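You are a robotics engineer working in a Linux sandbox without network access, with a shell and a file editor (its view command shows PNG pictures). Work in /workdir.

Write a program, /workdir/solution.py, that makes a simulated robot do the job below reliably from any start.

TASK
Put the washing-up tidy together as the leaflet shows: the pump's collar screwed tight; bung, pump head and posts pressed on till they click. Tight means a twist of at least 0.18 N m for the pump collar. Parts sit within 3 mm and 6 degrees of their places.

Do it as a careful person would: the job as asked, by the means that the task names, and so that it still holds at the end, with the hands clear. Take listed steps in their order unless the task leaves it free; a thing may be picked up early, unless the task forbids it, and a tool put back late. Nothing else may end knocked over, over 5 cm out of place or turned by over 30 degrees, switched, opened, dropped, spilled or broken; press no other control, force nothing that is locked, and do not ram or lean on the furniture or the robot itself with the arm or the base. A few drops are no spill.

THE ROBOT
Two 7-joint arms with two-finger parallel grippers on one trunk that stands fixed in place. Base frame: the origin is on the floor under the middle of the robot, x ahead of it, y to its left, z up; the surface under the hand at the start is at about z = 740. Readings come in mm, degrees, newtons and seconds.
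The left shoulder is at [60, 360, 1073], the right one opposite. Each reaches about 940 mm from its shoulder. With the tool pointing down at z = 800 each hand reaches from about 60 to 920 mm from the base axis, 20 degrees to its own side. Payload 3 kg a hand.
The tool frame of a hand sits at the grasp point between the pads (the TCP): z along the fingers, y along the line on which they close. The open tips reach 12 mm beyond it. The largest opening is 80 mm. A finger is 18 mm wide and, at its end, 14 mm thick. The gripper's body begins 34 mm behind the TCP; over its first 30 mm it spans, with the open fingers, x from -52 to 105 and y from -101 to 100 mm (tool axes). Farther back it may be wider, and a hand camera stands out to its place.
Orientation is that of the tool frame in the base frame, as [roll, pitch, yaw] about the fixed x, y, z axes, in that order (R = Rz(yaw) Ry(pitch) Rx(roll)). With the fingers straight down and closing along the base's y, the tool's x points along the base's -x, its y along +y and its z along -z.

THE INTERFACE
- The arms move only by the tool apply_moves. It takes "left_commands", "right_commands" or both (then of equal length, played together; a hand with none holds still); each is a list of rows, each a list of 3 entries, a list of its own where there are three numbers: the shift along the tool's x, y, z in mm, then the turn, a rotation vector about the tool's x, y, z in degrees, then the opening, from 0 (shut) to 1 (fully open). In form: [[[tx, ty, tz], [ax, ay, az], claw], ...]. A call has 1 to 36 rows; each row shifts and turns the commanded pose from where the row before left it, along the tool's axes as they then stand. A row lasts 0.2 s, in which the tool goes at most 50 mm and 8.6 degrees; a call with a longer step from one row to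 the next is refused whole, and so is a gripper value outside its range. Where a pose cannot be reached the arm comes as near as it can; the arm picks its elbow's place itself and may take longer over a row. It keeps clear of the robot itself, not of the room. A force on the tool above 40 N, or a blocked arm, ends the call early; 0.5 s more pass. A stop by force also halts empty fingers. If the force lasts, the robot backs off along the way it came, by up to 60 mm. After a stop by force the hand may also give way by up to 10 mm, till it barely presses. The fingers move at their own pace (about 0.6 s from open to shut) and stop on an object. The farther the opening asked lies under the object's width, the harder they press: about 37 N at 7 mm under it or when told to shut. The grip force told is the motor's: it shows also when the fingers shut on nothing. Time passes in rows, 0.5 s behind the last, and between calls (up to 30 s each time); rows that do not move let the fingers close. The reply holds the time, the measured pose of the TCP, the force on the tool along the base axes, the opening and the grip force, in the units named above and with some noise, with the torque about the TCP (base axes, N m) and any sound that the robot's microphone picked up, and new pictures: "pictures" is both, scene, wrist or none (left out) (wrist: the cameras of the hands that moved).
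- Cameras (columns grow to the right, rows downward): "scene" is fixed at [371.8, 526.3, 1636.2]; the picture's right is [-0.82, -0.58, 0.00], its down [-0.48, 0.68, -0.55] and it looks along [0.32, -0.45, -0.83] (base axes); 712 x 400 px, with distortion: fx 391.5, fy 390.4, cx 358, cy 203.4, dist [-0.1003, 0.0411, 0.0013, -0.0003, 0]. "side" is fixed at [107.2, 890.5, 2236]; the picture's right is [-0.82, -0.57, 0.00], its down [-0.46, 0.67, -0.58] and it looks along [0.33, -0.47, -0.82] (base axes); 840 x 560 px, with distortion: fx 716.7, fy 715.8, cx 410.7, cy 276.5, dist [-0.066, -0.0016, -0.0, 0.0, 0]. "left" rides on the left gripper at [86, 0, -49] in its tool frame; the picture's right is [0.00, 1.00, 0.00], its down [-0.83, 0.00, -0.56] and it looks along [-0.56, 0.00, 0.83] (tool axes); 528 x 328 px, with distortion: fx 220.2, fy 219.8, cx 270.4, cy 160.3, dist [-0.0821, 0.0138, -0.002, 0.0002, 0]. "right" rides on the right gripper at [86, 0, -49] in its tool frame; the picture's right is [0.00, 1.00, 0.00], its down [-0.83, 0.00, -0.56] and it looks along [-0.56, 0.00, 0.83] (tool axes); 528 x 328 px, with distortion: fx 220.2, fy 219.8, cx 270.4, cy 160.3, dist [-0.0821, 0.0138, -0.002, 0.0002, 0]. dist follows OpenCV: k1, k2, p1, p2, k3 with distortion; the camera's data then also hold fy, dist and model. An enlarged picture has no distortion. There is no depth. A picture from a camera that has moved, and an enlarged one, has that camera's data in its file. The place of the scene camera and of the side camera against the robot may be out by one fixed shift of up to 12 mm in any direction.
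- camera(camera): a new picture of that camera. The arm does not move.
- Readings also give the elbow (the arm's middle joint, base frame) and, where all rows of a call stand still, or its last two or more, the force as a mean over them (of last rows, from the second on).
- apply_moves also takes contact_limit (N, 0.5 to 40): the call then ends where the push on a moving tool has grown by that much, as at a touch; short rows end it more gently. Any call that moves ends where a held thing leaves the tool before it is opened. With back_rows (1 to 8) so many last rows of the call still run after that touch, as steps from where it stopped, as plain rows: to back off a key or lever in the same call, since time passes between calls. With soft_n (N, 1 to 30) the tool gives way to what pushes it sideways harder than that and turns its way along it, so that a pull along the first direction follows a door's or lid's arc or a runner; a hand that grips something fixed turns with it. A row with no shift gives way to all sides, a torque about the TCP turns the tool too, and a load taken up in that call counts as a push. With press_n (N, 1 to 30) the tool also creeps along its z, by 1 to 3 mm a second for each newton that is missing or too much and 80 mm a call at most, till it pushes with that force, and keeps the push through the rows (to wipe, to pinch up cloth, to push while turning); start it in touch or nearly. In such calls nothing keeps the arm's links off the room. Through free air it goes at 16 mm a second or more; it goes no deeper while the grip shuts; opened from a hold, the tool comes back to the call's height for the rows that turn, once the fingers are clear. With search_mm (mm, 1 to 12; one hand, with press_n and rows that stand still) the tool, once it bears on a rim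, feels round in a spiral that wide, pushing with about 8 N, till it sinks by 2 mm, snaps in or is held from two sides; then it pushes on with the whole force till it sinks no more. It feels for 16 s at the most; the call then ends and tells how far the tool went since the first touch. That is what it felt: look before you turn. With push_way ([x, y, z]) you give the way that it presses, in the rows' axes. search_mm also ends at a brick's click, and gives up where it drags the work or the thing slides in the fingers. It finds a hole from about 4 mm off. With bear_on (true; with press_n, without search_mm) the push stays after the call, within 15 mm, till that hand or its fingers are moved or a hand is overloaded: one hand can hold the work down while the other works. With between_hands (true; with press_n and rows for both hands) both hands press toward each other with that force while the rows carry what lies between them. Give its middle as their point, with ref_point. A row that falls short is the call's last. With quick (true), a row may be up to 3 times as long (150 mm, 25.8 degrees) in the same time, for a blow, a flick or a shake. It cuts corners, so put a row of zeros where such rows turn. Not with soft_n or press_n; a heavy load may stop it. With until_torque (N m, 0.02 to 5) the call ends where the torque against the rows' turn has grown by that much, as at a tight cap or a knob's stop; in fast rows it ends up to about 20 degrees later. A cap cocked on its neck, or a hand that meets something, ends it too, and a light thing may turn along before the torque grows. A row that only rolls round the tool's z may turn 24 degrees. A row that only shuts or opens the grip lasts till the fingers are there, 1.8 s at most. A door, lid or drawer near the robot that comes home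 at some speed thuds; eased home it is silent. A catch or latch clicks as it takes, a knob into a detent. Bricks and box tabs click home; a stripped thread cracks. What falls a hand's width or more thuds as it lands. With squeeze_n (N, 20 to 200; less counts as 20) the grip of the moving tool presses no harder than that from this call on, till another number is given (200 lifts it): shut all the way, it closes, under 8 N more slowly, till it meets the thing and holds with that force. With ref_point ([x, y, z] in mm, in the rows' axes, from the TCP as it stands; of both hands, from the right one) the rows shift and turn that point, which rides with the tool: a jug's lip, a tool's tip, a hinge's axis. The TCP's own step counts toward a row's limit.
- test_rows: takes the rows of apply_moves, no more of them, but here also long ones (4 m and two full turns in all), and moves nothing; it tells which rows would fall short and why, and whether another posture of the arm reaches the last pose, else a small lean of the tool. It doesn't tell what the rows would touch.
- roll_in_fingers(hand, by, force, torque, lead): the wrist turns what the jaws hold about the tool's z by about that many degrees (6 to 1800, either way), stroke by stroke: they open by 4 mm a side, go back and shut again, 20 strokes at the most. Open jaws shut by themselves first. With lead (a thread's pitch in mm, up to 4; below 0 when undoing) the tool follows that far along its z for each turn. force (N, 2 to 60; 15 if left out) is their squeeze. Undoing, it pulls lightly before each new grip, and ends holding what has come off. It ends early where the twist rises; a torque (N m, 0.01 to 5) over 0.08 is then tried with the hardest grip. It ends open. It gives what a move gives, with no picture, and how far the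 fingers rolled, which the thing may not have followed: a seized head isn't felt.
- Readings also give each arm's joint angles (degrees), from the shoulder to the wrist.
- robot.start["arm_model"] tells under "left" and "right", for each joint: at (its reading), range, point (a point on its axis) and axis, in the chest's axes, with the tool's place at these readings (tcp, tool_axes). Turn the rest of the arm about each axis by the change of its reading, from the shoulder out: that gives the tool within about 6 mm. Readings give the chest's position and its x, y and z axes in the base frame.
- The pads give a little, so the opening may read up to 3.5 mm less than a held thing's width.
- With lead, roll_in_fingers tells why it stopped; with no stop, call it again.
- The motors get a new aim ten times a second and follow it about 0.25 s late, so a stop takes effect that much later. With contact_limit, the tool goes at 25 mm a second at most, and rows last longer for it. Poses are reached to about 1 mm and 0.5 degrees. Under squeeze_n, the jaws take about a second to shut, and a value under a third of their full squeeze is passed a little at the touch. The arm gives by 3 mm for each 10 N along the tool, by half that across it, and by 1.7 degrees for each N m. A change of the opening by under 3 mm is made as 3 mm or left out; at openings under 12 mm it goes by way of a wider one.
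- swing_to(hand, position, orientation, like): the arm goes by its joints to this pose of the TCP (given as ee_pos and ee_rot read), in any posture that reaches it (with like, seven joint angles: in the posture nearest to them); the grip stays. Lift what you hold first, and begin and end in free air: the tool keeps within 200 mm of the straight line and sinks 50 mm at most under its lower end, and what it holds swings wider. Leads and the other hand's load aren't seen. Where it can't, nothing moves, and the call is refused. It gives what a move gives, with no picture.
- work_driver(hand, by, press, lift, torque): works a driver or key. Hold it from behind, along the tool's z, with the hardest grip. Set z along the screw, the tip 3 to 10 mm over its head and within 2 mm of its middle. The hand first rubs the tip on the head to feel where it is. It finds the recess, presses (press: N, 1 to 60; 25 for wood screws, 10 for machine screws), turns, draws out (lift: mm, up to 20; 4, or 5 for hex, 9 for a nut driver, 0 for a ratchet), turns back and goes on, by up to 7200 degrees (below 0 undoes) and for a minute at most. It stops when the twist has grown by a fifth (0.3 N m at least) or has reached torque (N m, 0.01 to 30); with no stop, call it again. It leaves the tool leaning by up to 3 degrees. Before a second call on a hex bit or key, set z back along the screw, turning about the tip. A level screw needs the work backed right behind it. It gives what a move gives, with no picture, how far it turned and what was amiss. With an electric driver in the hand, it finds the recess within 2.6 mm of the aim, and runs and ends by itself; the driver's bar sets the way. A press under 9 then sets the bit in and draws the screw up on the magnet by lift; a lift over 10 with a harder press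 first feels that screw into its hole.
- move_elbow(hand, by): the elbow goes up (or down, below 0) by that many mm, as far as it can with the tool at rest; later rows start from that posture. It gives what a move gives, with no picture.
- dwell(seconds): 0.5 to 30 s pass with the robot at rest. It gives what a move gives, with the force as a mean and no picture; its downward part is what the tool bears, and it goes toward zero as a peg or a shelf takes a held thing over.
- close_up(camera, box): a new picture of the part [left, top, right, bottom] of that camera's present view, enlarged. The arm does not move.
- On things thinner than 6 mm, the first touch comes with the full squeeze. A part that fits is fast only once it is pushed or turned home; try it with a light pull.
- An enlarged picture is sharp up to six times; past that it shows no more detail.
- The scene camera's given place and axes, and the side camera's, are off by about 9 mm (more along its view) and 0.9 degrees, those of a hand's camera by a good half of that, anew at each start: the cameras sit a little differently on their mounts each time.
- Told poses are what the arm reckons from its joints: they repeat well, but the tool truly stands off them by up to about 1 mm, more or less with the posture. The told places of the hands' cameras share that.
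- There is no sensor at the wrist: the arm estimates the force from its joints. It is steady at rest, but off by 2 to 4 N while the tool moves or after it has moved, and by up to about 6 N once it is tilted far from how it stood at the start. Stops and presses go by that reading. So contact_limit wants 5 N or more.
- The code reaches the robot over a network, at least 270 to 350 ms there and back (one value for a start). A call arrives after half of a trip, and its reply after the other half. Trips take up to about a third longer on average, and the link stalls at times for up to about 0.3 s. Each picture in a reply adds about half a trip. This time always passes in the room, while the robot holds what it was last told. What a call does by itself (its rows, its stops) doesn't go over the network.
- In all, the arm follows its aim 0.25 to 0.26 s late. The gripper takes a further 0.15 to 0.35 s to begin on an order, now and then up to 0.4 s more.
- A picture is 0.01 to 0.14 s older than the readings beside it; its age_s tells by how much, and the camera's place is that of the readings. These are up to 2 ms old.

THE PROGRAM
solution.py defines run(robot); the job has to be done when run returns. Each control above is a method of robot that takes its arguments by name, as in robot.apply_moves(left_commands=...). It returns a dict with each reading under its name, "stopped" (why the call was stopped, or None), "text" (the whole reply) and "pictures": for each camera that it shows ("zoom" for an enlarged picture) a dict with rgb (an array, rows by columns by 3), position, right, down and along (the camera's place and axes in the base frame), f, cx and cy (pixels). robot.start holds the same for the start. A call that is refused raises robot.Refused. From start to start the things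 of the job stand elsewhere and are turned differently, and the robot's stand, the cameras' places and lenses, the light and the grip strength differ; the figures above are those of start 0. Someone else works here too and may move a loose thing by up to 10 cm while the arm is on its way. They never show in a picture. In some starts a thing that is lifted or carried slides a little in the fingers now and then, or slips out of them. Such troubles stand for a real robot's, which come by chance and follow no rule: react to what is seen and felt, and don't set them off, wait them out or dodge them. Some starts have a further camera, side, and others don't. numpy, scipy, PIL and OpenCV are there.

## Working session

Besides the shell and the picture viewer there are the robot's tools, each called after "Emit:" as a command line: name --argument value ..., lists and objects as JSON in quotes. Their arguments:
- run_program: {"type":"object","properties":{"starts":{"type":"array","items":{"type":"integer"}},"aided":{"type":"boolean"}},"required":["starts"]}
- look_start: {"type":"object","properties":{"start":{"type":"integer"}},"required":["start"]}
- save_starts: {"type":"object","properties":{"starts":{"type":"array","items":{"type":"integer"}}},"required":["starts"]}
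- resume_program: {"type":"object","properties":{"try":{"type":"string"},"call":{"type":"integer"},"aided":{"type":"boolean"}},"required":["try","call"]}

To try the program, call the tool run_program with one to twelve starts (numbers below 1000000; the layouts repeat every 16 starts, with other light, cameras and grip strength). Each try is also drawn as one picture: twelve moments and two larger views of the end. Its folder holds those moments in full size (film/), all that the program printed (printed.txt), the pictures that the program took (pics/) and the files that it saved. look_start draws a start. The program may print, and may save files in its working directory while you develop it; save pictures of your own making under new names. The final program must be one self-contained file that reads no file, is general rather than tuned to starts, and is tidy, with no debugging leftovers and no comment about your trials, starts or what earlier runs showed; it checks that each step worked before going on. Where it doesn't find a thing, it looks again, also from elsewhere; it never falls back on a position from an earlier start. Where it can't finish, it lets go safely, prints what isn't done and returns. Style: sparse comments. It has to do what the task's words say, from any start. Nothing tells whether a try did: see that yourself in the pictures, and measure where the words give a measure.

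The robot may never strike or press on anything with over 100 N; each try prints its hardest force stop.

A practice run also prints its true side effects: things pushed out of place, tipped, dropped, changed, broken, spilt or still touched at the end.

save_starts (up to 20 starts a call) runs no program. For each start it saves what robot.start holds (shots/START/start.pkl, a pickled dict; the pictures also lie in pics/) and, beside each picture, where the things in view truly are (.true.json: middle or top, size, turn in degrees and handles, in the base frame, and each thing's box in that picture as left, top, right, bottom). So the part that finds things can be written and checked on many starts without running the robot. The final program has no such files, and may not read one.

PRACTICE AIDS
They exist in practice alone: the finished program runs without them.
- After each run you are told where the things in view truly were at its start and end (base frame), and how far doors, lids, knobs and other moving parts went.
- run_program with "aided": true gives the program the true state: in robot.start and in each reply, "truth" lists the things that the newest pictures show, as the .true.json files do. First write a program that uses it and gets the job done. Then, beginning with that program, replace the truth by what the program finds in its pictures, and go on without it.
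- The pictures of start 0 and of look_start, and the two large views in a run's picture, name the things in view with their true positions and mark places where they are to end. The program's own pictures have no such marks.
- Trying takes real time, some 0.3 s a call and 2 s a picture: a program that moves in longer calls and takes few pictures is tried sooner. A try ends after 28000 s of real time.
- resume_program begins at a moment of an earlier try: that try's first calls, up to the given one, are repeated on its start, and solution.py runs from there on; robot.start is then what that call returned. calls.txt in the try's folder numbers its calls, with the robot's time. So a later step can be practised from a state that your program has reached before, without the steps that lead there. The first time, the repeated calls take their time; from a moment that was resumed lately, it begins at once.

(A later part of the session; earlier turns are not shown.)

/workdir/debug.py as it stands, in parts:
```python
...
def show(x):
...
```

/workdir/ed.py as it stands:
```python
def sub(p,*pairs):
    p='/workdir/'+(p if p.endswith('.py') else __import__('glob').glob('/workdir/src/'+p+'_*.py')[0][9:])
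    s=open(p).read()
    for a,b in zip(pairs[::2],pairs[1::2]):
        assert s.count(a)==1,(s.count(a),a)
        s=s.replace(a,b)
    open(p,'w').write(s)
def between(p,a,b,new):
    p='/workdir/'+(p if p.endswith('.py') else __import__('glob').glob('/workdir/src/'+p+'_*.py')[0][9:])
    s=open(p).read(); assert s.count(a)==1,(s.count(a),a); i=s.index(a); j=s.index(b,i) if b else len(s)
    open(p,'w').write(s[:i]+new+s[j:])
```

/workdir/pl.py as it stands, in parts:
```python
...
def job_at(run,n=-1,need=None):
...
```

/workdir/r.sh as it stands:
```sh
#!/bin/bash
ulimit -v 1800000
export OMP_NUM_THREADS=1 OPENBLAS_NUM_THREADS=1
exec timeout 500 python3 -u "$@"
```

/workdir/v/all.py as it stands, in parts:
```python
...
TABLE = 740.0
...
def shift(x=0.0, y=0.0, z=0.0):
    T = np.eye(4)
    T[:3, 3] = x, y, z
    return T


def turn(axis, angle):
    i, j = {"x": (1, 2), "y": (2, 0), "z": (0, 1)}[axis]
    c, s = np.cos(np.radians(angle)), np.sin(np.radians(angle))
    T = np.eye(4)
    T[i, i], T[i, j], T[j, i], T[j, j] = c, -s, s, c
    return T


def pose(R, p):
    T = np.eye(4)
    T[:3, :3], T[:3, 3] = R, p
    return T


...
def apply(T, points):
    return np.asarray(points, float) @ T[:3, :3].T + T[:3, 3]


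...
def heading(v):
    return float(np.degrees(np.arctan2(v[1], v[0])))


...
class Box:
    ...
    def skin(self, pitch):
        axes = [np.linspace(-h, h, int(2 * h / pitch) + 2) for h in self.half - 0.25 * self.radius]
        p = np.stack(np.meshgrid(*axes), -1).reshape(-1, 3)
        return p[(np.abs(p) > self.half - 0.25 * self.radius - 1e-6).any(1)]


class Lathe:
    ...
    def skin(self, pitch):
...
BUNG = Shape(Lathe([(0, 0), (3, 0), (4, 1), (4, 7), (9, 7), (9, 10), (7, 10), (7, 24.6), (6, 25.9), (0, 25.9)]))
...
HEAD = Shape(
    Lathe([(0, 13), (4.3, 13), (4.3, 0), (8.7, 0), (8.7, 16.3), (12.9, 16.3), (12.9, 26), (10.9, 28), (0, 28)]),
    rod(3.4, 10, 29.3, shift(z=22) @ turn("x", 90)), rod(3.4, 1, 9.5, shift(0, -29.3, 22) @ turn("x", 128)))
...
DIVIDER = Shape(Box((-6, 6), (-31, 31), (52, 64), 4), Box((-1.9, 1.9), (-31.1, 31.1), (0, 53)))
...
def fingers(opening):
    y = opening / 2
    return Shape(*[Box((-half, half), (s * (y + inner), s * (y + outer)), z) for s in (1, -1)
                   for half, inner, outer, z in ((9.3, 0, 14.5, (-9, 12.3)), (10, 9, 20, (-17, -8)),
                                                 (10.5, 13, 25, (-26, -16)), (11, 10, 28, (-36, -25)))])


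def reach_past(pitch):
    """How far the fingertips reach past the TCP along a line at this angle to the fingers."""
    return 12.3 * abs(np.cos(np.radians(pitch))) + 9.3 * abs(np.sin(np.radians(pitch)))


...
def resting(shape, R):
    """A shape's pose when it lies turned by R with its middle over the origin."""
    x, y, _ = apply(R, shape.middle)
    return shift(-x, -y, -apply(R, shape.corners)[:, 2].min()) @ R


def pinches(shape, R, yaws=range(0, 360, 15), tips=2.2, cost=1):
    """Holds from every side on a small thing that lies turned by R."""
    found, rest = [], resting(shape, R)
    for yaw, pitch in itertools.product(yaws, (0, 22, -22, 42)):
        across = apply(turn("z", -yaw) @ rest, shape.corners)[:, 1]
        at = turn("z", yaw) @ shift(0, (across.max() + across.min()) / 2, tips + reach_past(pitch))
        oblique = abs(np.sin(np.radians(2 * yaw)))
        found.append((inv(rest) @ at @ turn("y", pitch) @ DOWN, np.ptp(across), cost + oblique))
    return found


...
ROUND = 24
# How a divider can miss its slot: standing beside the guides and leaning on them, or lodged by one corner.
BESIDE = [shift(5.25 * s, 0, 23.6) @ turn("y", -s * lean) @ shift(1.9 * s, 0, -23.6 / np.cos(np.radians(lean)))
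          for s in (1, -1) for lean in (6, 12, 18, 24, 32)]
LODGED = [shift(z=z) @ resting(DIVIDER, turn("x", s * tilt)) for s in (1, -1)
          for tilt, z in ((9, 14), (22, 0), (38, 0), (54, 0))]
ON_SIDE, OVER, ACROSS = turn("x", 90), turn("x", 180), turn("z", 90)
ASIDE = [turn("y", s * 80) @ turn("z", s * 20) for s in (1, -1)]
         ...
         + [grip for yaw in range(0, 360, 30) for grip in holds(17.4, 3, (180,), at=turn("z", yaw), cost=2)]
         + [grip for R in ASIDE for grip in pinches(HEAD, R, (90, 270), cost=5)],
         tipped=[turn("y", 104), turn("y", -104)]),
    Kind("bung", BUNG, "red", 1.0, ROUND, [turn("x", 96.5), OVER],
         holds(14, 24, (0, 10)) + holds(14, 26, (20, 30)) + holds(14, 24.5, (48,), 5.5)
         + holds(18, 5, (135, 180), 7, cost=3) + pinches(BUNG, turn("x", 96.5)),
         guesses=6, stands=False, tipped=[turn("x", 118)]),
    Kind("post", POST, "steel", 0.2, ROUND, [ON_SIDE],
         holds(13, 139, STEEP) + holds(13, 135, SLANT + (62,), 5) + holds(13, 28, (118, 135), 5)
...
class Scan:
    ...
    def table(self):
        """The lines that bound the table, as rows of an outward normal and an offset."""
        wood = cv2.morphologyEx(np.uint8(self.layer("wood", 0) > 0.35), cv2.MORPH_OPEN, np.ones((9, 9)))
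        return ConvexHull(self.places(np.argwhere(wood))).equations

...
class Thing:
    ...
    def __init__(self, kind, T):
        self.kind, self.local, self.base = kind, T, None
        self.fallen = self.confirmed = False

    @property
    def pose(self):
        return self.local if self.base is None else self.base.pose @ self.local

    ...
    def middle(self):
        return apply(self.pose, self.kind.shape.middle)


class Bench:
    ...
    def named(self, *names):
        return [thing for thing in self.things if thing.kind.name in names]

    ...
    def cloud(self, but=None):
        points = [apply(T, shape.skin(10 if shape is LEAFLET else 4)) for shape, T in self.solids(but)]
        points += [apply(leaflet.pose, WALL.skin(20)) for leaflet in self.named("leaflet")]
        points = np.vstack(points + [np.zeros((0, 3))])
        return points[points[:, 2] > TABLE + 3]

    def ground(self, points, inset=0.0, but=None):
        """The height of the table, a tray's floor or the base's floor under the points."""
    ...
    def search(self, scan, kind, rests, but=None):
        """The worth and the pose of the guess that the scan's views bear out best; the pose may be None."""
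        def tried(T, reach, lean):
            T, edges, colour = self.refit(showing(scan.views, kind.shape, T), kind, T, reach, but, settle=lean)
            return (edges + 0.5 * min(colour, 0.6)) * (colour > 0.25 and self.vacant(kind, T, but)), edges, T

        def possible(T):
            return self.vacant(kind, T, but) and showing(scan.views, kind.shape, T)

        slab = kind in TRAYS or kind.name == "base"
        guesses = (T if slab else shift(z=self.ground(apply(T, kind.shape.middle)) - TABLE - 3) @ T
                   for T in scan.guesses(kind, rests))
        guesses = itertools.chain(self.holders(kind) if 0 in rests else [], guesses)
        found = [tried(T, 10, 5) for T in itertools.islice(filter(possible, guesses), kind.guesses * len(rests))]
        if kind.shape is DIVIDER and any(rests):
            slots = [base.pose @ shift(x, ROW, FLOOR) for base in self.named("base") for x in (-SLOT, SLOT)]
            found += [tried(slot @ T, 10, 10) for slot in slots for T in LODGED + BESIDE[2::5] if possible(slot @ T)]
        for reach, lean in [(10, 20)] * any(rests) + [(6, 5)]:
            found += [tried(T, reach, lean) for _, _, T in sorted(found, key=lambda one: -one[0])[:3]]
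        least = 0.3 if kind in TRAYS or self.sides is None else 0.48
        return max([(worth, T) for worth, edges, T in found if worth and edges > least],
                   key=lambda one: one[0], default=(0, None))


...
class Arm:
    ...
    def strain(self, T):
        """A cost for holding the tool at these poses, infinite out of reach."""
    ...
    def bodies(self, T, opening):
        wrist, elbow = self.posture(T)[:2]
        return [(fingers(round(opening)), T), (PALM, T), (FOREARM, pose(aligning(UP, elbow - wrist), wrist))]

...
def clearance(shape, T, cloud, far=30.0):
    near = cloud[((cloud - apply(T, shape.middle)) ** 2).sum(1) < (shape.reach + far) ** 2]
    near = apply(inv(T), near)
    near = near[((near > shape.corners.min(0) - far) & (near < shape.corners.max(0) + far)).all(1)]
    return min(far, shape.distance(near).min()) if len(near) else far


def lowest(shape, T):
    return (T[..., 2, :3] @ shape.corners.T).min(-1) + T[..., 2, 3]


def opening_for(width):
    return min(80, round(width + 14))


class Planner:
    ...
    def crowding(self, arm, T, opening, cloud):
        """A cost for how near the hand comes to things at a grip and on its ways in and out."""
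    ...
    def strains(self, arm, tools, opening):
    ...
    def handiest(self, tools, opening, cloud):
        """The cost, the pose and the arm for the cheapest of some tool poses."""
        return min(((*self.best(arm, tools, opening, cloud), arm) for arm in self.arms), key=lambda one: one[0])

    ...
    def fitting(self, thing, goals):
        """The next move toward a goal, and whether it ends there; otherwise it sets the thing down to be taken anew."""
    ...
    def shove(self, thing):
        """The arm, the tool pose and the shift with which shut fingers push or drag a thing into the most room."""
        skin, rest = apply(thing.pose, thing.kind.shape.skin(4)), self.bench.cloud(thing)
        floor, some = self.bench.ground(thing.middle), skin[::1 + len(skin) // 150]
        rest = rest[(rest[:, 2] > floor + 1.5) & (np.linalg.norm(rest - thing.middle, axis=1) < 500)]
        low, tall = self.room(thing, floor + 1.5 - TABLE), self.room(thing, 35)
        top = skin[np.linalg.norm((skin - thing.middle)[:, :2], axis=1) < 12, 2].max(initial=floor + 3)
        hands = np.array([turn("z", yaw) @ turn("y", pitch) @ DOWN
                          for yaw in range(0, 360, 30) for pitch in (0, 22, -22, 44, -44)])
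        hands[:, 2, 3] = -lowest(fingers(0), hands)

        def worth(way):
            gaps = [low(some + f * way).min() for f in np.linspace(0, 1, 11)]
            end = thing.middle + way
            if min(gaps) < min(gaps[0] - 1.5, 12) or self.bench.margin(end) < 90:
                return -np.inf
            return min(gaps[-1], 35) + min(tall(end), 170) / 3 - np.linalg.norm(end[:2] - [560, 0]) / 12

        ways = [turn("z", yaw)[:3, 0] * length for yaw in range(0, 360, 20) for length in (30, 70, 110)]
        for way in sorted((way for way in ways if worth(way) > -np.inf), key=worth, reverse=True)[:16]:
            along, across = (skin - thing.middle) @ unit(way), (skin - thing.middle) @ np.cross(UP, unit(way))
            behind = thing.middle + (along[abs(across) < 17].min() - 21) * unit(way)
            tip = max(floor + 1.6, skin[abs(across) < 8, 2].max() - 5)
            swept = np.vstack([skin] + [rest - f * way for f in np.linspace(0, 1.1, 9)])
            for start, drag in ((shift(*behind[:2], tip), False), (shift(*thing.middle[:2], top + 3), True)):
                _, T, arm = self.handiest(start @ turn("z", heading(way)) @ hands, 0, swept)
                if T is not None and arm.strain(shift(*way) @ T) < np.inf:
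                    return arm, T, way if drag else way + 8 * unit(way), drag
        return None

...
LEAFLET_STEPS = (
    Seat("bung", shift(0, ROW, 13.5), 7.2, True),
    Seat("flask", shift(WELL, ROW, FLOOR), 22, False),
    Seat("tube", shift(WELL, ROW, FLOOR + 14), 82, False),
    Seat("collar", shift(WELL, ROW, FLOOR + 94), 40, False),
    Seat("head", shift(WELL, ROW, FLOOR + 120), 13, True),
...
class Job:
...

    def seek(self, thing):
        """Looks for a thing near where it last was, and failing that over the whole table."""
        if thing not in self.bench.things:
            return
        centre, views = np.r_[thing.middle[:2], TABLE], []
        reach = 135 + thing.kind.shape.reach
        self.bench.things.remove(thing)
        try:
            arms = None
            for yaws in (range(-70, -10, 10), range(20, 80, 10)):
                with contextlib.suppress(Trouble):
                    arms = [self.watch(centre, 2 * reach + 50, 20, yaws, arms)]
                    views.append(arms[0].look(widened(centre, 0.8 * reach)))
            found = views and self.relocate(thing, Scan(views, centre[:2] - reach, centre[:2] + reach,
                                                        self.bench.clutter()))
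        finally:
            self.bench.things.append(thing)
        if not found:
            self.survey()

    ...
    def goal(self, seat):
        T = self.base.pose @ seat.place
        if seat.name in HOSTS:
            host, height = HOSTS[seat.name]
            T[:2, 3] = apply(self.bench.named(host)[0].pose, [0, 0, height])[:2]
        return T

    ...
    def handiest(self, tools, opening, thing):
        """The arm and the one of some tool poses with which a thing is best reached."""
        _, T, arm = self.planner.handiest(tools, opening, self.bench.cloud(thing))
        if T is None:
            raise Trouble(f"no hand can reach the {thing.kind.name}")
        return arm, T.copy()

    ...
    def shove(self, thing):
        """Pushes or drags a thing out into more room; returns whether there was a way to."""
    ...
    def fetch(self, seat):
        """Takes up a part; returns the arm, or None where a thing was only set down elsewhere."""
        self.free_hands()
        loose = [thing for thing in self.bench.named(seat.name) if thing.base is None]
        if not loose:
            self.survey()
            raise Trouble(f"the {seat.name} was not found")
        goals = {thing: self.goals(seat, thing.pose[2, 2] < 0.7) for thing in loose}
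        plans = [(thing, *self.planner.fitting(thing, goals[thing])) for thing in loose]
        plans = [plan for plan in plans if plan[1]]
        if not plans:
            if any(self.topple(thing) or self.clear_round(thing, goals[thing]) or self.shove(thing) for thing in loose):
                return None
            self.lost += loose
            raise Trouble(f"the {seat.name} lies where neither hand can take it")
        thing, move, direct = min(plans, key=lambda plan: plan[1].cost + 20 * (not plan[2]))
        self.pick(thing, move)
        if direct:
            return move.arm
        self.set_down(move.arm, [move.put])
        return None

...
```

```bash
cd /workdir && awk '/fit_part 8/{f=1} /fit_part 10/{f=0} f' runs/051_start213/log.txt | grep -v "refit" | cut -c1-190 | awk '!/~ apply/ || ++c<30' | head -130; grep -h "height = .*divider" runs/051_start21[134]/log.txt | cut -c1-150
```

```text
 450  890 fit_part 8
 450  890   fetch post
 450  890     fitting = (Move(1.8 right w13 <798.0 -313.9 884.0 t0.0 y-102.4> -> <621.4 72.4 754.5 t0.0 y-14.8>) True)  
 450  890     fitting = (Move(1.8 right w13 <801.1 -368.9 884.0 t0.0 y-87.4> -> <621.4 72.4 754.5 t0.0 y-29.8>) True)  
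 450  890     pick post<801.1 -368.9 745.0 t0.0 y-87.4> Move(1.8 right w13 <801.1 -368.9 884.0 t0.0 y-87.4> -> <621.4 72.4 754.5 t0.0 y-29.8>)
 455  901       sight = True post<802.5 -368.5 745.0 t0.1 y-87.4> truth-est [-0.6 -0.6  0.5] tilt 0 dyaw 0.4 
 457  906       ~ apply 9 [ 802.7 -368.3  911.9] F [0.3, -1.9, -1.4] T -0.22 w 27.5   
 462  912       ~ apply 9 [ 803.2 -368.2  883.8] F [0.9, -1.8, 1.5] T -0.13 w 27.5   
 464  916     pick = None w 12.2 j [-14  47  19  75 -16  60 -85] 
 464  916   fetch = right  [3s]
 464  916   insert right post
 464  916     bring right (<621.4 72.4 754.5 t0.0 y150.2>) 36
 466  924     bring = <621.4 72.4 754.5 t0.0 y-164.8>  
 467  924     inspect = v89 post<621.8 72.6 791.6 t0.3 y-164.4> held [-0.4  0.1  0.3 -0.1  0.  -0. ] m 0.82 truth-est [-0.7 -0.2 -0.1] tilt 0 dyaw 0.4 
 467  924     sight = True base<552.1 160.9 740.0 t0.0 y149.9> truth-est [-1.1 -0.9 -0.5] tilt 0 dyaw 0.1 
 469  928     ~ apply 8 [621.8  71.8 907.7] F [-0.7, -2.2, 0.0] T -0.27 w 12.2   
 474  935     ~ apply 11 [622.5  72.7 892.8] F [0.5, -0.5, 9.1] T -0.13 w 12.2   
 474  935     press right 3.02 28
 475  938       ~ apply 28 [622.4  72.6 891.6] F [-4.1, -3.8, 24.4] T -0.11 w 12.2 snap  
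 476  940     press = True  
 476  940   insert = True  
 478  943   secure 8
 479  943     height = -0.21 post<621.8 72.1 754.3 t0.2 y-164.4> m 0.89 truth-est [-0.9  0.1  0.2] tilt 0 dyaw 0.4 
 479  943 fit_part = True  [4s]
 479  943 fit_part 9
 479  943   fetch post
 479  943     fitting = (Move(3.9 right w13 <798.0 -313.9 884.0 t0.0 y-177.4> -> <440.2 177.2 754.5 t0.0 y59.9>) True)  
 479  943     pick post<798.0 -313.8 745.0 t0.0 y-87.4> Move(3.9 right w13 <798.0 -313.9 884.0 t0.0 y-177.4> -> <440.2 177.2 754.5 t0.0 y59.9>)
 482  949       sight = True post<801.2 -313.5 745.0 t0.1 y-87.4> truth-est [-1.2 -0.4  0.5] tilt 0 dyaw 0.4 
 484  954       ~ apply 9 [ 800.9 -314.   912. ] F [0.3, -0.2, 0.8] T -0.12 w 26.1   
 489  960       ~ apply 9 [ 801.7 -313.6  883.8] F [2.3, -0.7, -0.7] T -0.17 w 26.1   
 491  964     pick = None w 12.2 j [-1 46  6 74 -5 60  4] 
 491  964   fetch = right  
 491  964   insert right post
 491  964     bring right (<440.2 177.2 754.5 t0.0 y149.9>) 36
 493  969       ~ apply  [ 689.3 -159.9  920.1] F [0.5, -0.9, -0.1] T -0.18 w 0.0   stopped in row 16 (right hand): the held thing left the tool; the comm
 493  969       TROUBLE the post slipped out of the fingers
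 493  969   fell_in 9 post<690.1 -160.5 781.2 t0.4 y-36.9>
 493  969   fell_in = False  
 493  969 seek post<690.1 -160.5 781.2 t0.4 y-36.9>
 499  976   search = (1.05 <630.1 -89.7 748.4 t88.8 y42.8>) post [2s]
 499  976 fit_part 9
 499  976   fetch post
 499  976     fitting = (Move(15.6 right w13 <721.8 -188.5 761.4 t26.8 y132.8> -> <440.2 177.2 754.5 t0.0 y-135.1>) True)  
 499  976     pick post<630.1 -89.7 748.4 t88.8 y42.8> Move(15.6 right w13 <721.8 -188.5 761.4 t26.8 y132.8> -> <440.2 177.2 754.5 t0.0 y-135.1>)
 502  984       sight = True post<633.6 -89.0 748.4 t88.8 y40.2> truth-est [-3.1  3.2  3.9] tilt 96 dyaw 4.8 
 504  989       ~ apply 9 [ 728.8 -200.9  786.1] F [1.4, -1.4, -0.7] T 0.02 w 27.0   
 509  996       ~ apply 9 [ 720.7 -192.3  761.4] F [0.6, -3.8, 0.5] T -0.18 w 27.0   
 511 1000     pick = None w 11.9 j [ 3 54  8 78 18 63 48] 
 511 1000   fetch = right  
 511 1000   insert right post
 511 1000     bring right (<440.2 177.2 754.5 t0.0 y149.9>) 36
 514 1011     bring = <440.2 177.2 754.5 t0.0 y-135.1>  
 515 1011     inspect = v95 post<440.3 178.7 793.5 t1.6 y-135.4> held [-0.4 -1.1  2.3 -1.5  0.4 -0. ] m 0.75 truth-est [ 1.6 -1.8 -5.9] tilt 175 dyaw -2.6 
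 515 1011     sight = True base<551.4 161.1 740.0 t0.0 y150.0> truth-est [-0.4 -1.1 -0.5] tilt 0 dyaw 0.0 
 517 1015     ~ apply 8 [445.6 172.9 906.1] F [-1.4, -2.9, 0.9] T -0.36 w 11.9   stopped in row 6 (right hand): the force on the tool changed by as muc
 522 1022     ~ apply 11 [447.3 171.1 885.1] F [0.6, -3.3, 0.3] T -0.26 w 11.9   stopped in row 12 (right hand): the force on the tool changed by as mu
 522 1022     press right 0.07 28
 523 1025       ~ apply 28 [447.7 170.8 876.9] F [-1.0, -4.4, -0.3] T -0.29 w 11.9   
 525 1027     press = False  
 527 1029     inspect = v96 post<432.6 183.5 782.6 t8.1 y-135.7> held [ -1.  -10.4  15.9 -10.    0.7   0. ] m 0.67 truth-est [ 1.6 -1.2  1.7] tilt 177 dyaw -1.3 
 527 1029     sight = True base<551.1 161.4 740.0 t0.0 y150.0> truth-est [-0.1 -0.4 -0.5] tilt 0 dyaw 0.0 
 529 1033     ~ apply 8 [439.7 178.9 890.3] F [1.4, -3.2, 1.4] T -0.25 w 11.9   
 534 1039     ~ apply 11 [439.9 178.7 885.9] F [0.7, -4.6, 1.5] T -0.26 w 11.9   stopped in row 6 (right hand): the force on the tool changed by as muc
 541 1048     ~ apply 11 [438.2 179.7 885.7] F [0.4, -4.5, 2.3] T -0.34 w 11.9   stopped in row 6 (right hand): the force on the tool changed by as muc
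 548 1057     ~ apply 11 [440.1 178.4 886. ] F [-0.4, -3.8, 0.7] T -0.29 w 11.9   stopped in row 7 (right hand): the force on the tool changed by as muc
 555 1066     ~ apply 11 [438.5 177.4 885.9] F [0.3, -3.0, 0.4] T -0.19 w 11.9   stopped in row 7 (right hand): the force on the tool changed by as muc
 562 1074     ~ apply 11 [440.6 179.5 885.6] F [0.6, -2.8, 0.7] T -0.22 w 11.9   stopped in row 7 (right hand): the force on the tool changed by as muc
 564 1076     inspect = v97 post<441.3 175.0 770.4 t1.8 y-136.0> held [ 0.1 -6.8 15.9 -8.3 -0.3  0.1] m 0.63 truth-est [ 0.3 -0.5  2.1] tilt 175 dyaw -1.0 
 564 1076     sight = True base<551.5 161.6 740.0 t0.0 y150.2> truth-est [-0.5 -0.6 -0.5] tilt 0 dyaw -0.2 
 566 1079     ~ apply 8 [438.9 177.6 890.9] F [-0.1, -3.1, -0.4] T -0.26 w 11.9   
 572 1086     ~ apply 11 [437.3 178.1 885.6] F [1.0, -2.3, 1.7] T -0.31 w 11.9   stopped in row 6 (right hand): the force on the tool changed by as muc
 579 1095     ~ apply 11 [438.4 178.8 885.7] F [-0.4, -3.3, 2.1] T -0.34 w 11.9   stopped in row 6 (right hand): the force on the tool changed by as muc
 586 1104     ~ apply 11 [438.1 176.7 885.8] F [1.3, -3.0, 1.1] T -0.11 w 11.9   stopped in row 7 (right hand): the force on the tool changed by as muc
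 593 1112     ~ apply 11 [440.9 178.3 885.8] F [0.4, -4.0, 0.9] T -0.24 w 11.9   stopped in row 6 (right hand): the force on the tool changed by as muc
 600 1121     ~ apply 11 [437.9 178.8 885.4] F [0.2, -4.5, 1.3] T -0.36 w 11.9   stopped in row 6 (right hand): the force on the tool changed by as muc
 607 1131     ~ apply 11 [439.9 176.5 885.8] F [0.6, -2.7, 2.3] T -0.12 w 11.9   stopped in row 6 (right hand): the force on the tool changed by as muc
 614 1140     ~ apply 11 [436.5 179.4 885.7] F [-0.3, -2.3, -1.2] T -0.13 w 11.9   stopped in row 6 (right hand): the force on the tool changed by as muc
 621 1149     ~ apply 11 [437.4 179.8 872. ] F [-1.0, -4.9, 3.7] T -0.3 w 11.9   
 621 1149     press right -0.33 28
 622 1152       ~ apply 28 [438.  180.6 872. ] F [-3.4, -6.8, 22.5] T -0.28 w 11.9   
 623 1153     press = False  
 623 1153   insert = True  
 625 1156   secure 9
 625 1156     poke_home post<437.6 180.5 751.2 t0.4 y-135.9>
 630 1173       press left 8 33
 631 1176       press = False  
 633 1180     poke_home = False  
 640 1192     height = None post<437.6 180.5 751.2 t0.4 y-135.9> m 0.20 truth-est [-3.2  0.7  1.3] tilt 176 dyaw -1.1 
 640 1192     seek base<551.5 161.6 740.0 t0.0 y150.2>
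 646 1202       search = (0.93 <551.1 161.4 740.0 t0.0 y149.9>) base [6s]
 652 1217     height = None post<437.4 180.8 751.2 t0.4 y-136.2> m 0.23 truth-est [-2.9  0.4  1.3] tilt 176 dyaw -0.8 
 652 1217     TROUBLE the post is not seen in its place
 652 1217 seek post<437.4 180.8 751.2 t0.4 y-136.2>
 658 1227   search = (0.77 <436.0 180.1 753.0 t0.0 y7.5>) post [4s]
 658 1227 fit_part 9
 658 1227   fetch post
 658 1227     fitting = (Move(1.8 left w13 <436.0 180.1 892.0 t0.0 y52.5> -> <439.2 177.6 754.5 t0.0 y14.9>) True)  [3s]
 658 1227     pick post<436.0 180.1 753.0 t0.0 y7.5> Move(1.8 left w13 <436.0 180.1 892.0 t0.0 y52.5> -> <439.2 177.6 754.5 t0.0 y14.9>)
 661 1240       sight = True post<439.7 176.8 753.2 t4.5 y7.7> truth-est [-0.1 -0.3 -0.4] tilt 176 dyaw 5.3 
 670 1256     pick = None w 12.2 j [  -5  -10   32  156   14   28 -113] 
 670 1256   fetch = left  [3s]
 670 1256   insert left post
 670 1256     bring left (<439.2 177.6 754.5 t0.0 y149.9>) 36
 672 1260     bring = <439.2 177.6 754.5 t0.0 y14.9>  
 673 1260     inspect = v108 post<432.9 169.0 791.8 t3.7 y14.7> held [-7.9 -6.5  1.4 -2.3  2.8 -0.1] m 0.86 truth-est [ 3.1  3.6 -1.1] tilt 180 dyaw 6.3 
 673 1260     sight = True base<551.0 160.8 740.0 t0.0 y150.1> truth-est [ 0.   0.2 -0.5] tilt 0 dyaw -0.1 
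 682 1271     inspect = v109 post<438.4 176.6 769.5 t0.2 y14.7> held [-8.1 -6.6  1.8 -2.3  2.8 -0.1] m 0.76 truth-est [ 3.3  3.5 -1. ] tilt 177 dyaw 6.3 
 682 1271     sight = True base<550.6 160.5 740.0 t0.0 y150.0> truth-est [ 0.4  0.5 -0.5] tilt 0 dyaw -0.0 
 715 1308     inspect = v110 post<438.1 177.3 768.7 t0.1 y14.7> held [-7.8 -6.7  1.6 -2.3  2.8 -0.1] m 0.81 truth-est [ 3.1  3.7 -1.2] tilt 176 dyaw -6.7 
 715 1308     sight = True base<550.9 160.8 740.0 t0.0 y150.0> truth-est [ 0.1  0.2 -0.5] tilt 0 dyaw -0.0 
 733 1330     press left 2.08 28
 734 1333     press = False  
 734 1333   insert = True  [3s]
 737 1338   secure 9
 737 1338     poke_home post<443.4 175.1 753.1 t0.4 y14.6>
 740 1342       press left 8 33
 741 1346       press = False  
 743 1350     poke_home = False  
 750 1362     height = None post<443.4 175.1 753.1 t0.4 y14.6> m 0.18 truth-est [-29.2 -75.7 -78.6] tilt 82 dyaw -0.6 
 750 1362     seek base<550.9 160.8 740.0 t0.0 y150.0>
 756 1372       search = (0.93 <551.2 161.3 740.0 t0.0 y149.9>) base [5s]
 762 1387     height = None post<443.8 175.8 753.1 t0.4 y14.5> m 0.24 truth-est [-29.5 -76.3 -78.6] tilt 82 dyaw -0.5 
 762 1387     TROUBLE the post is not seen in its place
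 762 1387 seek post<443.8 175.8 753.1 t0.4 y14.5>
 768 1397   search = (0.97 <372.0 30.9 744.1 t79.1 y148.3>) post [3s]
 768 1397 fit_part 9
 768 1397   fetch post
 768 1397     fitting = (Move(3.2 left w13 <413.4 97.9 769.1 t9.1 y-121.7> -> <505.8 25.6 746.4 t90.0 y-30.0>) False)  [5s]
 768 1397     pick post<372.0 30.9 744.1 t79.1 y148.3> Move(3.2 left w13 <413.4 97.9 769.1 t9.1 y-121.7> -> <505.8 25.6 746.4 t90.0 y-30.0>)
 405  878     height = inf divider<503.0 -14.6 753.5 t4.7 y-90.2> m 0.93 truth-est [0.1 0.1 0.2] tilt 5 dyaw 0.2 
 418  908     height = inf divider<502.9 -14.5 753.1 t4.7 y-90.0> m 0.94 truth-est [0.2 0.1 0.6] tilt 5 dyaw -0.0 
 446  958     height = 0.18 divider<502.8 -25.7 753.2 t0.3 y-90.0> m 0.93 truth-est [0.2 1.6 0.4] tilt 0 dyaw -0.0 
 472 1015     height = inf divider<502.7 11.5 754.1 t16.1 y-90.0> m 0.80 truth-est [ 0.2 -0.3 -0.3] tilt 16 dyaw 0.0 
 485 1047     height = inf divider<503.0 11.8 753.9 t16.1 y-90.0> m 0.83 truth-est [-0.1 -0.5 -0.1] tilt 16 dyaw 0.0 
 513 1098     height = 0.40 divider<503.3 24.8 753.4 t2.0 y-90.6> m 0.70 truth-est [0.3 1.2 0.2] tilt 2 dyaw 0.6 
 331  665     height = inf divider<566.2 165.3 753.5 t15.4 y149.9> m 0.85 truth-est [ 0.5 -0.2  0.2] tilt 16 dyaw 0.1 
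 340  683     height = inf divider<566.5 165.8 753.1 t16.2 y149.8> m 0.87 truth-est [-0.1 -0.4  0.7] tilt 16 dyaw 0.2 
 367  734     height = -1.13 divider<579.3 157.7 751.9 t2.4 y150.1> m 0.94 truth-est [-0.4  1.   1.8] tilt 2 dyaw -0.1 
 388  778     height = inf divider<527.7 189.0 752.9 t6.4 y150.1> m 0.91 truth-est [-0.7  0.8  0.9] tilt 7 dyaw -0.1 
 399  804     height = inf divider<527.0 189.5 753.2 t6.6 y149.9> m 0.85 truth-est [-0.2  0.3  0.6] tilt 7 dyaw 0.1 
 425  844     height = 0.28 divider<535.8 183.5 753.3 t0.8 y150.5> m 0.75 truth-est [ 0.6 -0.3  0.3] tilt 0 dyaw -0.5 
 389  818     height = inf divider<580.6 126.2 752.7 t15.9 y-37.0> m 0.94 truth-est [ 0.5 -0.1  1.1] tilt 16 dyaw 0.0 
 400  842     height = inf divider<580.2 126.3 753.3 t16.5 y-37.8> m 0.88 truth-est [0.7 0.1 0.6] tilt 16 dyaw 0.8 
 462  966     height = -0.19 divider<591.8 117.8 752.8 t0.7 y-37.2> m 0.89 truth-est [ 0.4 -0.2  0.8] tilt 0 dyaw 0.2 
 504 1045     height = inf divider<563.1 139.3 753.9 t16.3 y-37.0> m 0.85 truth-est [-0.1 -0.6  0. ] tilt 16 dyaw 0.0 
 515 1070     height = inf divider<562.8 139.2 754.0 t16.1 y-37.2> m 0.88 truth-est [ 0.1 -0.6 -0.2] tilt 16 dyaw 0.2 
 541 1111     height = 0.77 divider<551.7 147.7 753.8 t0.4 y-37.1> m 0.90 truth-est [ 0.3 -0.5 -0.2] tilt 0 dyaw 0.1 
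```

```bash
cd /workdir && cat > e2.py <<'E'
from ed import *
sub('b','''# How a divider can miss its slot: standing beside the guides and leaning on them, or lodged by one corner.
BESIDE = [shift(5.25 * s, 0, 23.6) @ turn("y", -s * lean) @ shift(1.9 * s, 0, -23.6 / np.cos(np.radians(lean)))
          for s in (1, -1) for lean in (6, 12, 18, 24, 32)]
LODGED = [shift(z=z) @ resting(DIVIDER, turn("x", s * tilt)) for s in (1, -1)
          for tilt, z in ((9, 14), (22, 0), (38, 0), (54, 0))]
''','''# How a divider can miss its slot: leaning on the guides or away from them, or lodged in it by one corner.
BESIDE = [shift(5.25 * s, 0, 23.6) @ turn("y", -s * lean) @ shift(1.9 * s, 0, -23.6 / np.cos(np.radians(lean)))
          for lean in (6, 12, 18, 24, 34, 45) for s in (1, -1)]
ASTRAY = [*BESIDE[4:6], *BESIDE[8:], *(shift(7.5 * s) @ turn("y", s * lean) for s in (1, -1) for lean in (22, 42, 64)),
          *(shift(z=z) @ resting(DIVIDER, turn("x", s * tilt)) for s in (1, -1)
            for tilt, z in ((9, 14), (22, 0), (38, 0), (54, 0)))]
''',
'''def pinches(shape, R, yaws=range(0, 360, 15), tips=2.2, cost=1):
    """Holds from every side on a small thing that lies turned by R."""
    found, rest = [], resting(shape, R)
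    for yaw, pitch in itertools.product(yaws, (0, 22, -22, 42)):
        across = apply(turn("z", -yaw) @ rest, shape.corners)[:, 1]
        at = turn("z", yaw) @ shift(0, (across.max() + across.min()) / 2, tips + reach_past(pitch))
''','''def pinches(shape, R, yaws=range(0, 360, 15), tips=2.2, cost=1):
    """Holds from every side on a small thing that lies turned by R, with the fingertips that far over the floor."""
    found, rest = [], resting(shape, R)
    for yaw, pitch in itertools.product(yaws, (0, 22, -22, 42)):
        across = apply(turn("z", -yaw) @ rest, shape.corners)[:, 1]
        along = apply(turn("z", -yaw) @ rest, [0, 0, shape.middle[2]])[0]
        at = turn("z", yaw) @ shift(along, (across.max() + across.min()) / 2, tips + reach_past(pitch))
''',
'''         + [grip for R in ASIDE for grip in pinches(HEAD, R, (90, 270), cost=5)],
''','''         + [grip for R in ASIDE for tips in (2.2, 11.5) for grip in pinches(HEAD, R, (90, 270), tips, 4 + tips / 2)],
''',
'''cost=3) + pinches(BUNG, turn("x", 96.5)),
''','''cost=3) + pinches(BUNG, turn("x", 96.5))
         + pinches(BUNG, turn("x", 96.5), (0, 180), 9, 10),
''')
sub('d','''for T in LODGED + BESIDE[2::5] if''','''for T in ASTRAY if''',
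'''        self.fallen = self.confirmed = False
''','''        self.fallen = self.confirmed = self.examined = False
''')
sub('f','''            tip = max(floor + 1.6, skin[abs(across) < 8, 2].max() - 5)
            swept = np.vstack([skin] + [rest - f * way for f in np.linspace(0, 1.1, 9)])
            for start, drag in ((shift(*behind[:2], tip), False), (shift(*thing.middle[:2], top + 3), True)):
                _, T, arm = self.handiest(start @ turn("z", heading(way)) @ hands, 0, swept)
''','''            tips = floor + np.maximum(1.6, np.array([0.55, 1]) * (skin[abs(across) < 8, 2].max() - 5 - floor))
            swept = np.vstack([skin] + [rest - f * way for f in np.linspace(0, 1.1, 9)])
            for place, z, drag in ((behind, tips[0], False), (behind, tips[1], False), (thing.middle, top + 3, True)):
                _, T, arm = self.handiest(shift(*place[:2], z) @ turn("z", heading(way)) @ hands, 0, swept)
''')
sub('g','''    def seek(self, thing):
        """Looks for a thing near where it last was, and failing that over the whole table."""''','''    def seek(self, thing, closely=False):
        """Looks for a thing near where it last was, and failing that over the whole table."""''',
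'''        reach = 135 + thing.kind.shape.reach
''','''        reach, thing.examined = (50 if closely else 135) + thing.kind.shape.reach, closely
''',
'''        if not plans:
            if any(''','''        if not plans and not all(thing.examined for thing in loose):
            for thing in loose:
                self.seek(thing, closely=True)
            return None
        if not plans:
            if any(''',
'''        thing, move, direct = min(plans, key=lambda plan: plan[1].cost + 20 * (not plan[2]))
''','''        # One that lies on the base goes first, as it is in the way.
        plans = [plan for plan in plans if self.bench.ground(plan[0].middle) > TABLE + 10] or plans
        thing, move, direct = min(plans, key=lambda plan: plan[1].cost + 20 * (not plan[2]))
''',
'''        """Takes up a part; returns the arm, or None where a thing was only set down elsewhere."""''',
'''        """Takes up a part; returns the arm, or None where a thing was only looked at or moved elsewhere."""''')
E
python3 e2.py && cat > t3.py <<'E'
from pl import *
print(HEAD.middle)
for n in (75,78,81,84,87,90,93,96):
    job=job_at('051_start210',n+1); h=job.bench.named('head')[0]; t0=time.time()
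    m,d=job.planner.fitting(h,[job.goal(LEAFLET_STEPS[4])]); print(n,show(h),show(m),d,'%.0fs'%(time.time()-t0))
    if not m:
        s=job.planner.shove(h); print('  shove',show(s))
E
./r.sh t3.py
```

```text
[  0.   -12.99  14.  ]Traceback (most recent call last):
  File "/workdir/t3.py", line 4, in <module>
    job=job_at('051_start210',n+1); h=job.bench.named('head')[0]; t0=time.time()
                                      ~~~~~~~~~~~~~~~~~~~~~~~^^^
IndexError: list index out of range
```

```bash
cd /workdir && sed -i "s/n+1); h=/n); h=/" t3.py && ./r.sh t3.py
```

```text
[  0.   -12.99  14.  ]
75 head<611.9 475.4 758.7 t87.4 y-81.1> None True 6s
  shove (left <619.7 504.1 769.7 t0.0 y130.0> [-29.11 -24.43   0.  ] False)
78 head<615.2 476.8 753.7 t76.9 y-113.9> None True 5s
  shove (left <623.1 505.8 769.5 t0.0 y130.0> [-29.11 -24.43   0.  ] False)
81 head<615.4 478.2 755.9 t78.6 y-102.7> None True 5s
  shove (left <623.4 506.7 770.2 t0.0 y130.0> [-29.11 -24.43   0.  ] False)
84 head<616.6 480.3 757.0 t79.7 y-96.0> None True 5s
  shove (left <624.6 508.3 770.6 t0.0 y130.0> [-29.11 -24.43   0.  ] False)
87 head<615.8 484.2 757.0 t80.1 y-85.5> None True 5s
  shove (left <613.1 515.0 770.5 t0.0 y-150.0> [-19.   -32.91   0.  ] False)
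90 head<612.7 482.9 757.6 t88.0 y-63.8> None True 5s
  shove (left <610.0 513.3 771.6 t22.0 y150.0> [-19.   -32.91   0.  ] False)
93 head<606.8 473.7 759.0 t85.0 y-68.6> None True 5s
  shove (left <604.3 503.7 770.5 t0.0 y90.0> [-19.   -32.91   0.  ] False)
96 head<608.0 477.8 756.9 t79.7 y-76.4> None True 5s
  shove (left <606.0 506.9 770.5 t0.0 y90.0> [-19.   -32.91   0.  ] False)
```

```bash
cd /workdir && cat > t4.py <<'E'
from pl import *
job=job_at('051_start210',75); h=job.bench.named('head')[0]; P=job.planner
print([show(t) for t in job.bench.things])
rest=job.bench.cloud(h); cloud=np.vstack([rest,apply(h.pose,HEAD.skin(4))])
arm=job.arms[0]
for i,(grip,width,cost) in enumerate(h.kind.grips):
    T=h.pose@grip; op=opening_for(width)
    if T[2,2]>-.4: continue
    st=P.strains(arm,T[None],op)[0]
    print(i,'w%.0f c%.1f'%(width,cost),show(T),'strain %.1f/%.1f'%(arm.strain(T),st),'low %.1f'%(lowest(fingers(op),T)-745),'clear',np.array([clearance(*b,cloud) for b in arm.bodies(T,op)]),'rest %.1f'%clearance(fingers(op),T,rest),'shut %.1f'%clearance(fingers(round(width)),T,rest),'crowd %.1f'%P.crowding(arm,T,op,cloud))
E
./r.sh t4.py
```

```text
['base<552.2 100.7 740.0 t0.0 y165.0>', 'leaflet<924.3 20.3 740.0 t0.0 y-91.4>', 'pump tray<650.5 500.7 740.0 t0.0 y-90.3>', 'rail tray<647.4 -195.0 740.0 t0.0 y-97.8>', 'flask<641.6 89.9 753.0 t0.1 y74.9>', 'cup<729.8 -146.7 745.0 t0.0 y7.5>', 'divider<627.3 -233.8 745.0 t0.0 y82.1>', 'divider<637.8 -154.3 745.0 t0.0 y-97.7>', 'tube<641.1 89.9 767.0 t0.1 y-30.0>', 'collar<640.5 89.5 838.0 t0.1 y-44.8>', 'post<737.6 -238.8 745.0 t0.1 y-97.8>', 'post<730.3 -293.2 745.0 t0.1 y7.5>', 'bar<551.4 -182.7 752.0 t0.4 y-97.7>', 'bung<555.5 112.3 753.5 t0.0 y165.0>', 'head<611.9 475.4 758.7 t87.4 y-81.1>']
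59 w26 c0.8 <589.9 468.8 759.7 t65.6 y157.4> strain inf/inf low -22.6 clear [ -3.94 -22.66  18.34] rest -3.9 shut -5.4 crowd inf
67 w26 c0.8 <589.9 468.8 759.7 t65.6 y-22.6> strain inf/inf low -22.6 clear [ -3.94 -22.66  18.34] rest -3.9 shut -5.4 crowd inf
73 w26 c1.5 <589.9 468.8 759.7 t65.9 y149.0> strain inf/inf low -19.3 clear [ -6.04 -22.86  30.  ] rest -6.0 shut -7.1 crowd inf
77 w26 c1.5 <589.9 468.8 759.7 t56.4 y163.8> strain inf/inf low -19.9 clear [ -5.71 -17.22  30.  ] rest -5.7 shut -7.1 crowd inf
85 w26 c1.5 <589.9 468.8 759.7 t56.4 y-16.2> strain inf/inf low -19.9 clear [ -5.71 -17.22  30.  ] rest -5.7 shut -7.1 crowd inf
89 w26 c1.5 <589.9 468.8 759.7 t65.9 y-31.0> strain inf/inf low -19.3 clear [ -6.04 -22.86  30.  ] rest -6.0 shut -7.1 crowd inf
90 w17 c2.0 <609.5 474.4 766.7 t40.6 y18.8> strain 6.4/inf low 5.1 clear [  2.84 -11.13  30.  ] rest 3.0 shut 3.0 crowd inf
94 w17 c2.0 <609.4 474.4 765.0 t7.8 y16.5> strain 3.6/3.6 low 5.4 clear [-0.85 23.75 30.  ] rest -0.9 shut -0.9 crowd inf
96 w17 c2.0 <609.5 474.4 766.7 t37.5 y15.0> strain inf/inf low 5.1 clear [ 0.98 15.46 30.  ] rest 1.0 shut 1.0 crowd 2.8
97 w17 c2.0 <609.5 474.4 766.6 t27.5 y15.6> strain 18.8/18.8 low 5.2 clear [ 1.26 18.17 30.  ] rest 1.3 shut 1.3 crowd 2.2
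98 w17 c2.0 <608.7 477.0 766.3 t43.7 y3.1> strain 8.8/inf low -2.4 clear [ -1.42 -10.92  30.  ] rest -1.4 shut -1.4 crowd inf
102 w17 c2.0 <608.7 476.5 764.7 t19.1 y19.9> strain inf/inf low -2.1 clear [-4.34 19.74 30.  ] rest -4.3 shut -3.6 crowd inf
104 w17 c2.0 <608.7 477.0 766.3 t40.7 y30.7> strain inf/inf low -2.5 clear [-4.55  3.2  30.  ] rest -4.6 shut -3.2 crowd inf
105 w17 c2.0 <608.7 476.9 766.2 t32.1 y26.6> strain inf/inf low -2.3 clear [-4.99  9.81 30.  ] rest -5.0 shut -3.6 crowd inf
106 w17 c2.0 <607.9 479.3 765.1 t53.4 y-9.3> strain inf/inf low -10.4 clear [ -4.71 -18.95  30.  ] rest -4.7 shut -3.9 crowd inf
110 w17 c2.0 <608.1 478.3 763.7 t38.1 y23.0> strain inf/inf low -10.1 clear [ -6.01 -12.22  30.  ] rest -6.0 shut -3.6 crowd inf
112 w17 c2.0 <607.9 479.3 765.1 t50.6 y43.4> strain inf/inf low -10.5 clear [ -5.59 -17.8   30.  ] rest -5.6 shut -5.4 crowd inf
113 w17 c2.0 <607.9 479.2 765.0 t45.0 y36.0> strain inf/inf low -10.4 clear [ -5.48 -15.17  30.  ] rest -5.5 shut -4.7 crowd inf
115 w17 c2.0 <609.5 474.4 766.7 t40.6 y-161.2> strain 3.4/3.4 low 5.1 clear [ 2.84  4.83 30.  ] rest 3.0 shut 3.0 crowd 6.1
116 w17 c2.0 <609.5 474.4 766.6 t27.5 y-164.4> strain 14.0/14.0 low 5.2 clear [ 1.26 18.17 30.  ] rest 1.3 shut 1.3 crowd 2.2
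117 w17 c2.0 <609.5 474.4 766.7 t37.5 y-165.0> strain inf/inf low 5.1 clear [ 0.98 10.89 30.  ] rest 1.0 shut 1.0 crowd 4.0
119 w17 c2.0 <609.4 474.4 765.0 t7.8 y-163.5> strain 1.6/1.6 low 5.4 clear [-0.85 23.75 30.  ] rest -0.9 shut -0.9 crowd inf
123 w17 c2.0 <608.7 477.0 766.3 t43.7 y-176.9> strain 4.0/inf low -2.4 clear [-1.42  3.69 30.  ] rest -1.4 shut -1.4 crowd inf
124 w17 c2.0 <608.7 476.9 766.2 t32.1 y-153.4> strain inf/inf low -2.3 clear [-4.99  9.81 30.  ] rest -5.0 shut -3.6 crowd inf
125 w17 c2.0 <608.7 477.0 766.3 t40.7 y-149.3> strain inf/inf low -2.5 clear [-4.55  3.2  30.  ] rest -4.6 shut -3.2 crowd inf
127 w17 c2.0 <608.7 476.5 764.7 t19.1 y-160.1> strain 1.3/inf low -2.1 clear [-4.34 19.74 30.  ] rest -4.3 shut -3.6 crowd inf
131 w17 c2.0 <607.9 479.3 765.1 t53.4 y170.7> strain 5.9/inf low -10.4 clear [ -4.71 -18.95  30.  ] rest -4.7 shut -3.9 crowd inf
132 w17 c2.0 <607.9 479.2 765.0 t45.0 y-144.0> strain inf/inf low -10.4 clear [ -5.48 -15.17  30.  ] rest -5.5 shut -4.7 crowd inf
133 w17 c2.0 <607.9 479.3 765.1 t50.6 y-136.6> strain inf/inf low -10.5 clear [ -5.59 -17.8   30.  ] rest -5.6 shut -5.4 crowd inf
135 w17 c2.0 <608.1 478.3 763.7 t38.1 y-157.0> strain 4.9/inf low -10.1 clear [ -6.01 -12.22  30.  ] rest -6.0 shut -3.6 crowd inf
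162 w31 c5.1 <598.4 471.4 758.6 t7.8 y106.8> strain 1.9/inf low -3.7 clear [-2.93 18.64 30.  ] rest -2.9 shut -2.3 crowd inf
163 w31 c5.1 <598.1 471.2 761.2 t25.4 y109.8> strain 1.6/inf low -3.5 clear [-2.09 12.03 30.  ] rest -2.1 shut -0.9 crowd inf
164 w31 c5.1 <598.1 471.2 761.2 t21.0 y103.8> strain 1.9/inf low -3.2 clear [-1.55 18.56 30.  ] rest -1.6 shut -1.1 crowd inf
165 w31 c5.1 <598.1 471.1 761.6 t44.8 y113.7> strain 4.9/inf low -3.3 clear [-1.65  5.41 30.  ] rest -1.6 shut -0.8 crowd inf
166 w31 c5.1 <598.4 471.4 758.6 t7.8 y-73.2> strain 7.5/inf low -3.7 clear [-2.93 18.64 30.  ] rest -2.9 shut -2.3 crowd inf
167 w31 c5.1 <598.1 471.2 761.2 t21.0 y-76.2> strain 1.7/inf low -3.2 clear [-1.55 21.21 30.  ] rest -1.6 shut -1.1 crowd inf
168 w31 c5.1 <598.1 471.2 761.2 t25.4 y-70.2> strain inf/inf low -3.5 clear [-2.09 12.03 30.  ] rest -2.1 shut -0.9 crowd inf
169 w31 c5.1 <598.1 471.1 761.6 t40.2 y-79.7> strain 5.0/inf low -3.4 clear [-1.45 13.13 30.  ] rest -1.4 shut -1.4 crowd inf
170 w31 c9.8 <597.4 470.7 767.8 t7.8 y106.8> strain 1.8/1.8 low 5.5 clear [ 5.58 27.25 30.  ] rest 5.6 shut 6.6 crowd 0.0
171 w31 c9.8 <597.1 470.5 770.4 t25.4 y109.8> strain 1.5/1.5 low 5.7 clear [ 6.17 13.4  30.  ] rest 6.2 shut 6.6 crowd 0.6
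172 w31 c9.8 <597.1 470.5 770.4 t21.0 y103.8> strain 1.8/1.8 low 6.0 clear [ 6.26 26.75 30.  ] rest 6.3 shut 7.1 crowd 0.0
173 w31 c9.8 <597.0 470.4 770.9 t44.8 y113.7> strain 4.8/4.8 low 5.9 clear [ 5.99  7.61 30.  ] rest 6.0 shut 7.0 crowd 3.0
174 w31 c9.8 <597.4 470.7 767.8 t7.8 y-73.2> strain 7.3/7.3 low 5.5 clear [ 5.58 27.25 30.  ] rest 5.6 shut 6.6 crowd 0.0
175 w31 c9.8 <597.1 470.5 770.4 t21.0 y-76.2> strain 1.7/1.7 low 6.0 clear [ 6.26 30.   30.  ] rest 6.3 shut 7.1 crowd 0.0
176 w31 c9.8 <597.1 470.5 770.4 t25.4 y-70.2> strain inf/inf low 5.7 clear [ 6.17 13.4  30.  ] rest 6.2 shut 6.6 crowd 0.6
177 w31 c9.8 <597.0 470.4 770.9 t40.2 y-79.7> strain 4.9/4.9 low 5.8 clear [ 5.88 22.33 30.  ] rest 5.9 shut 6.9 crowd 0.0
```

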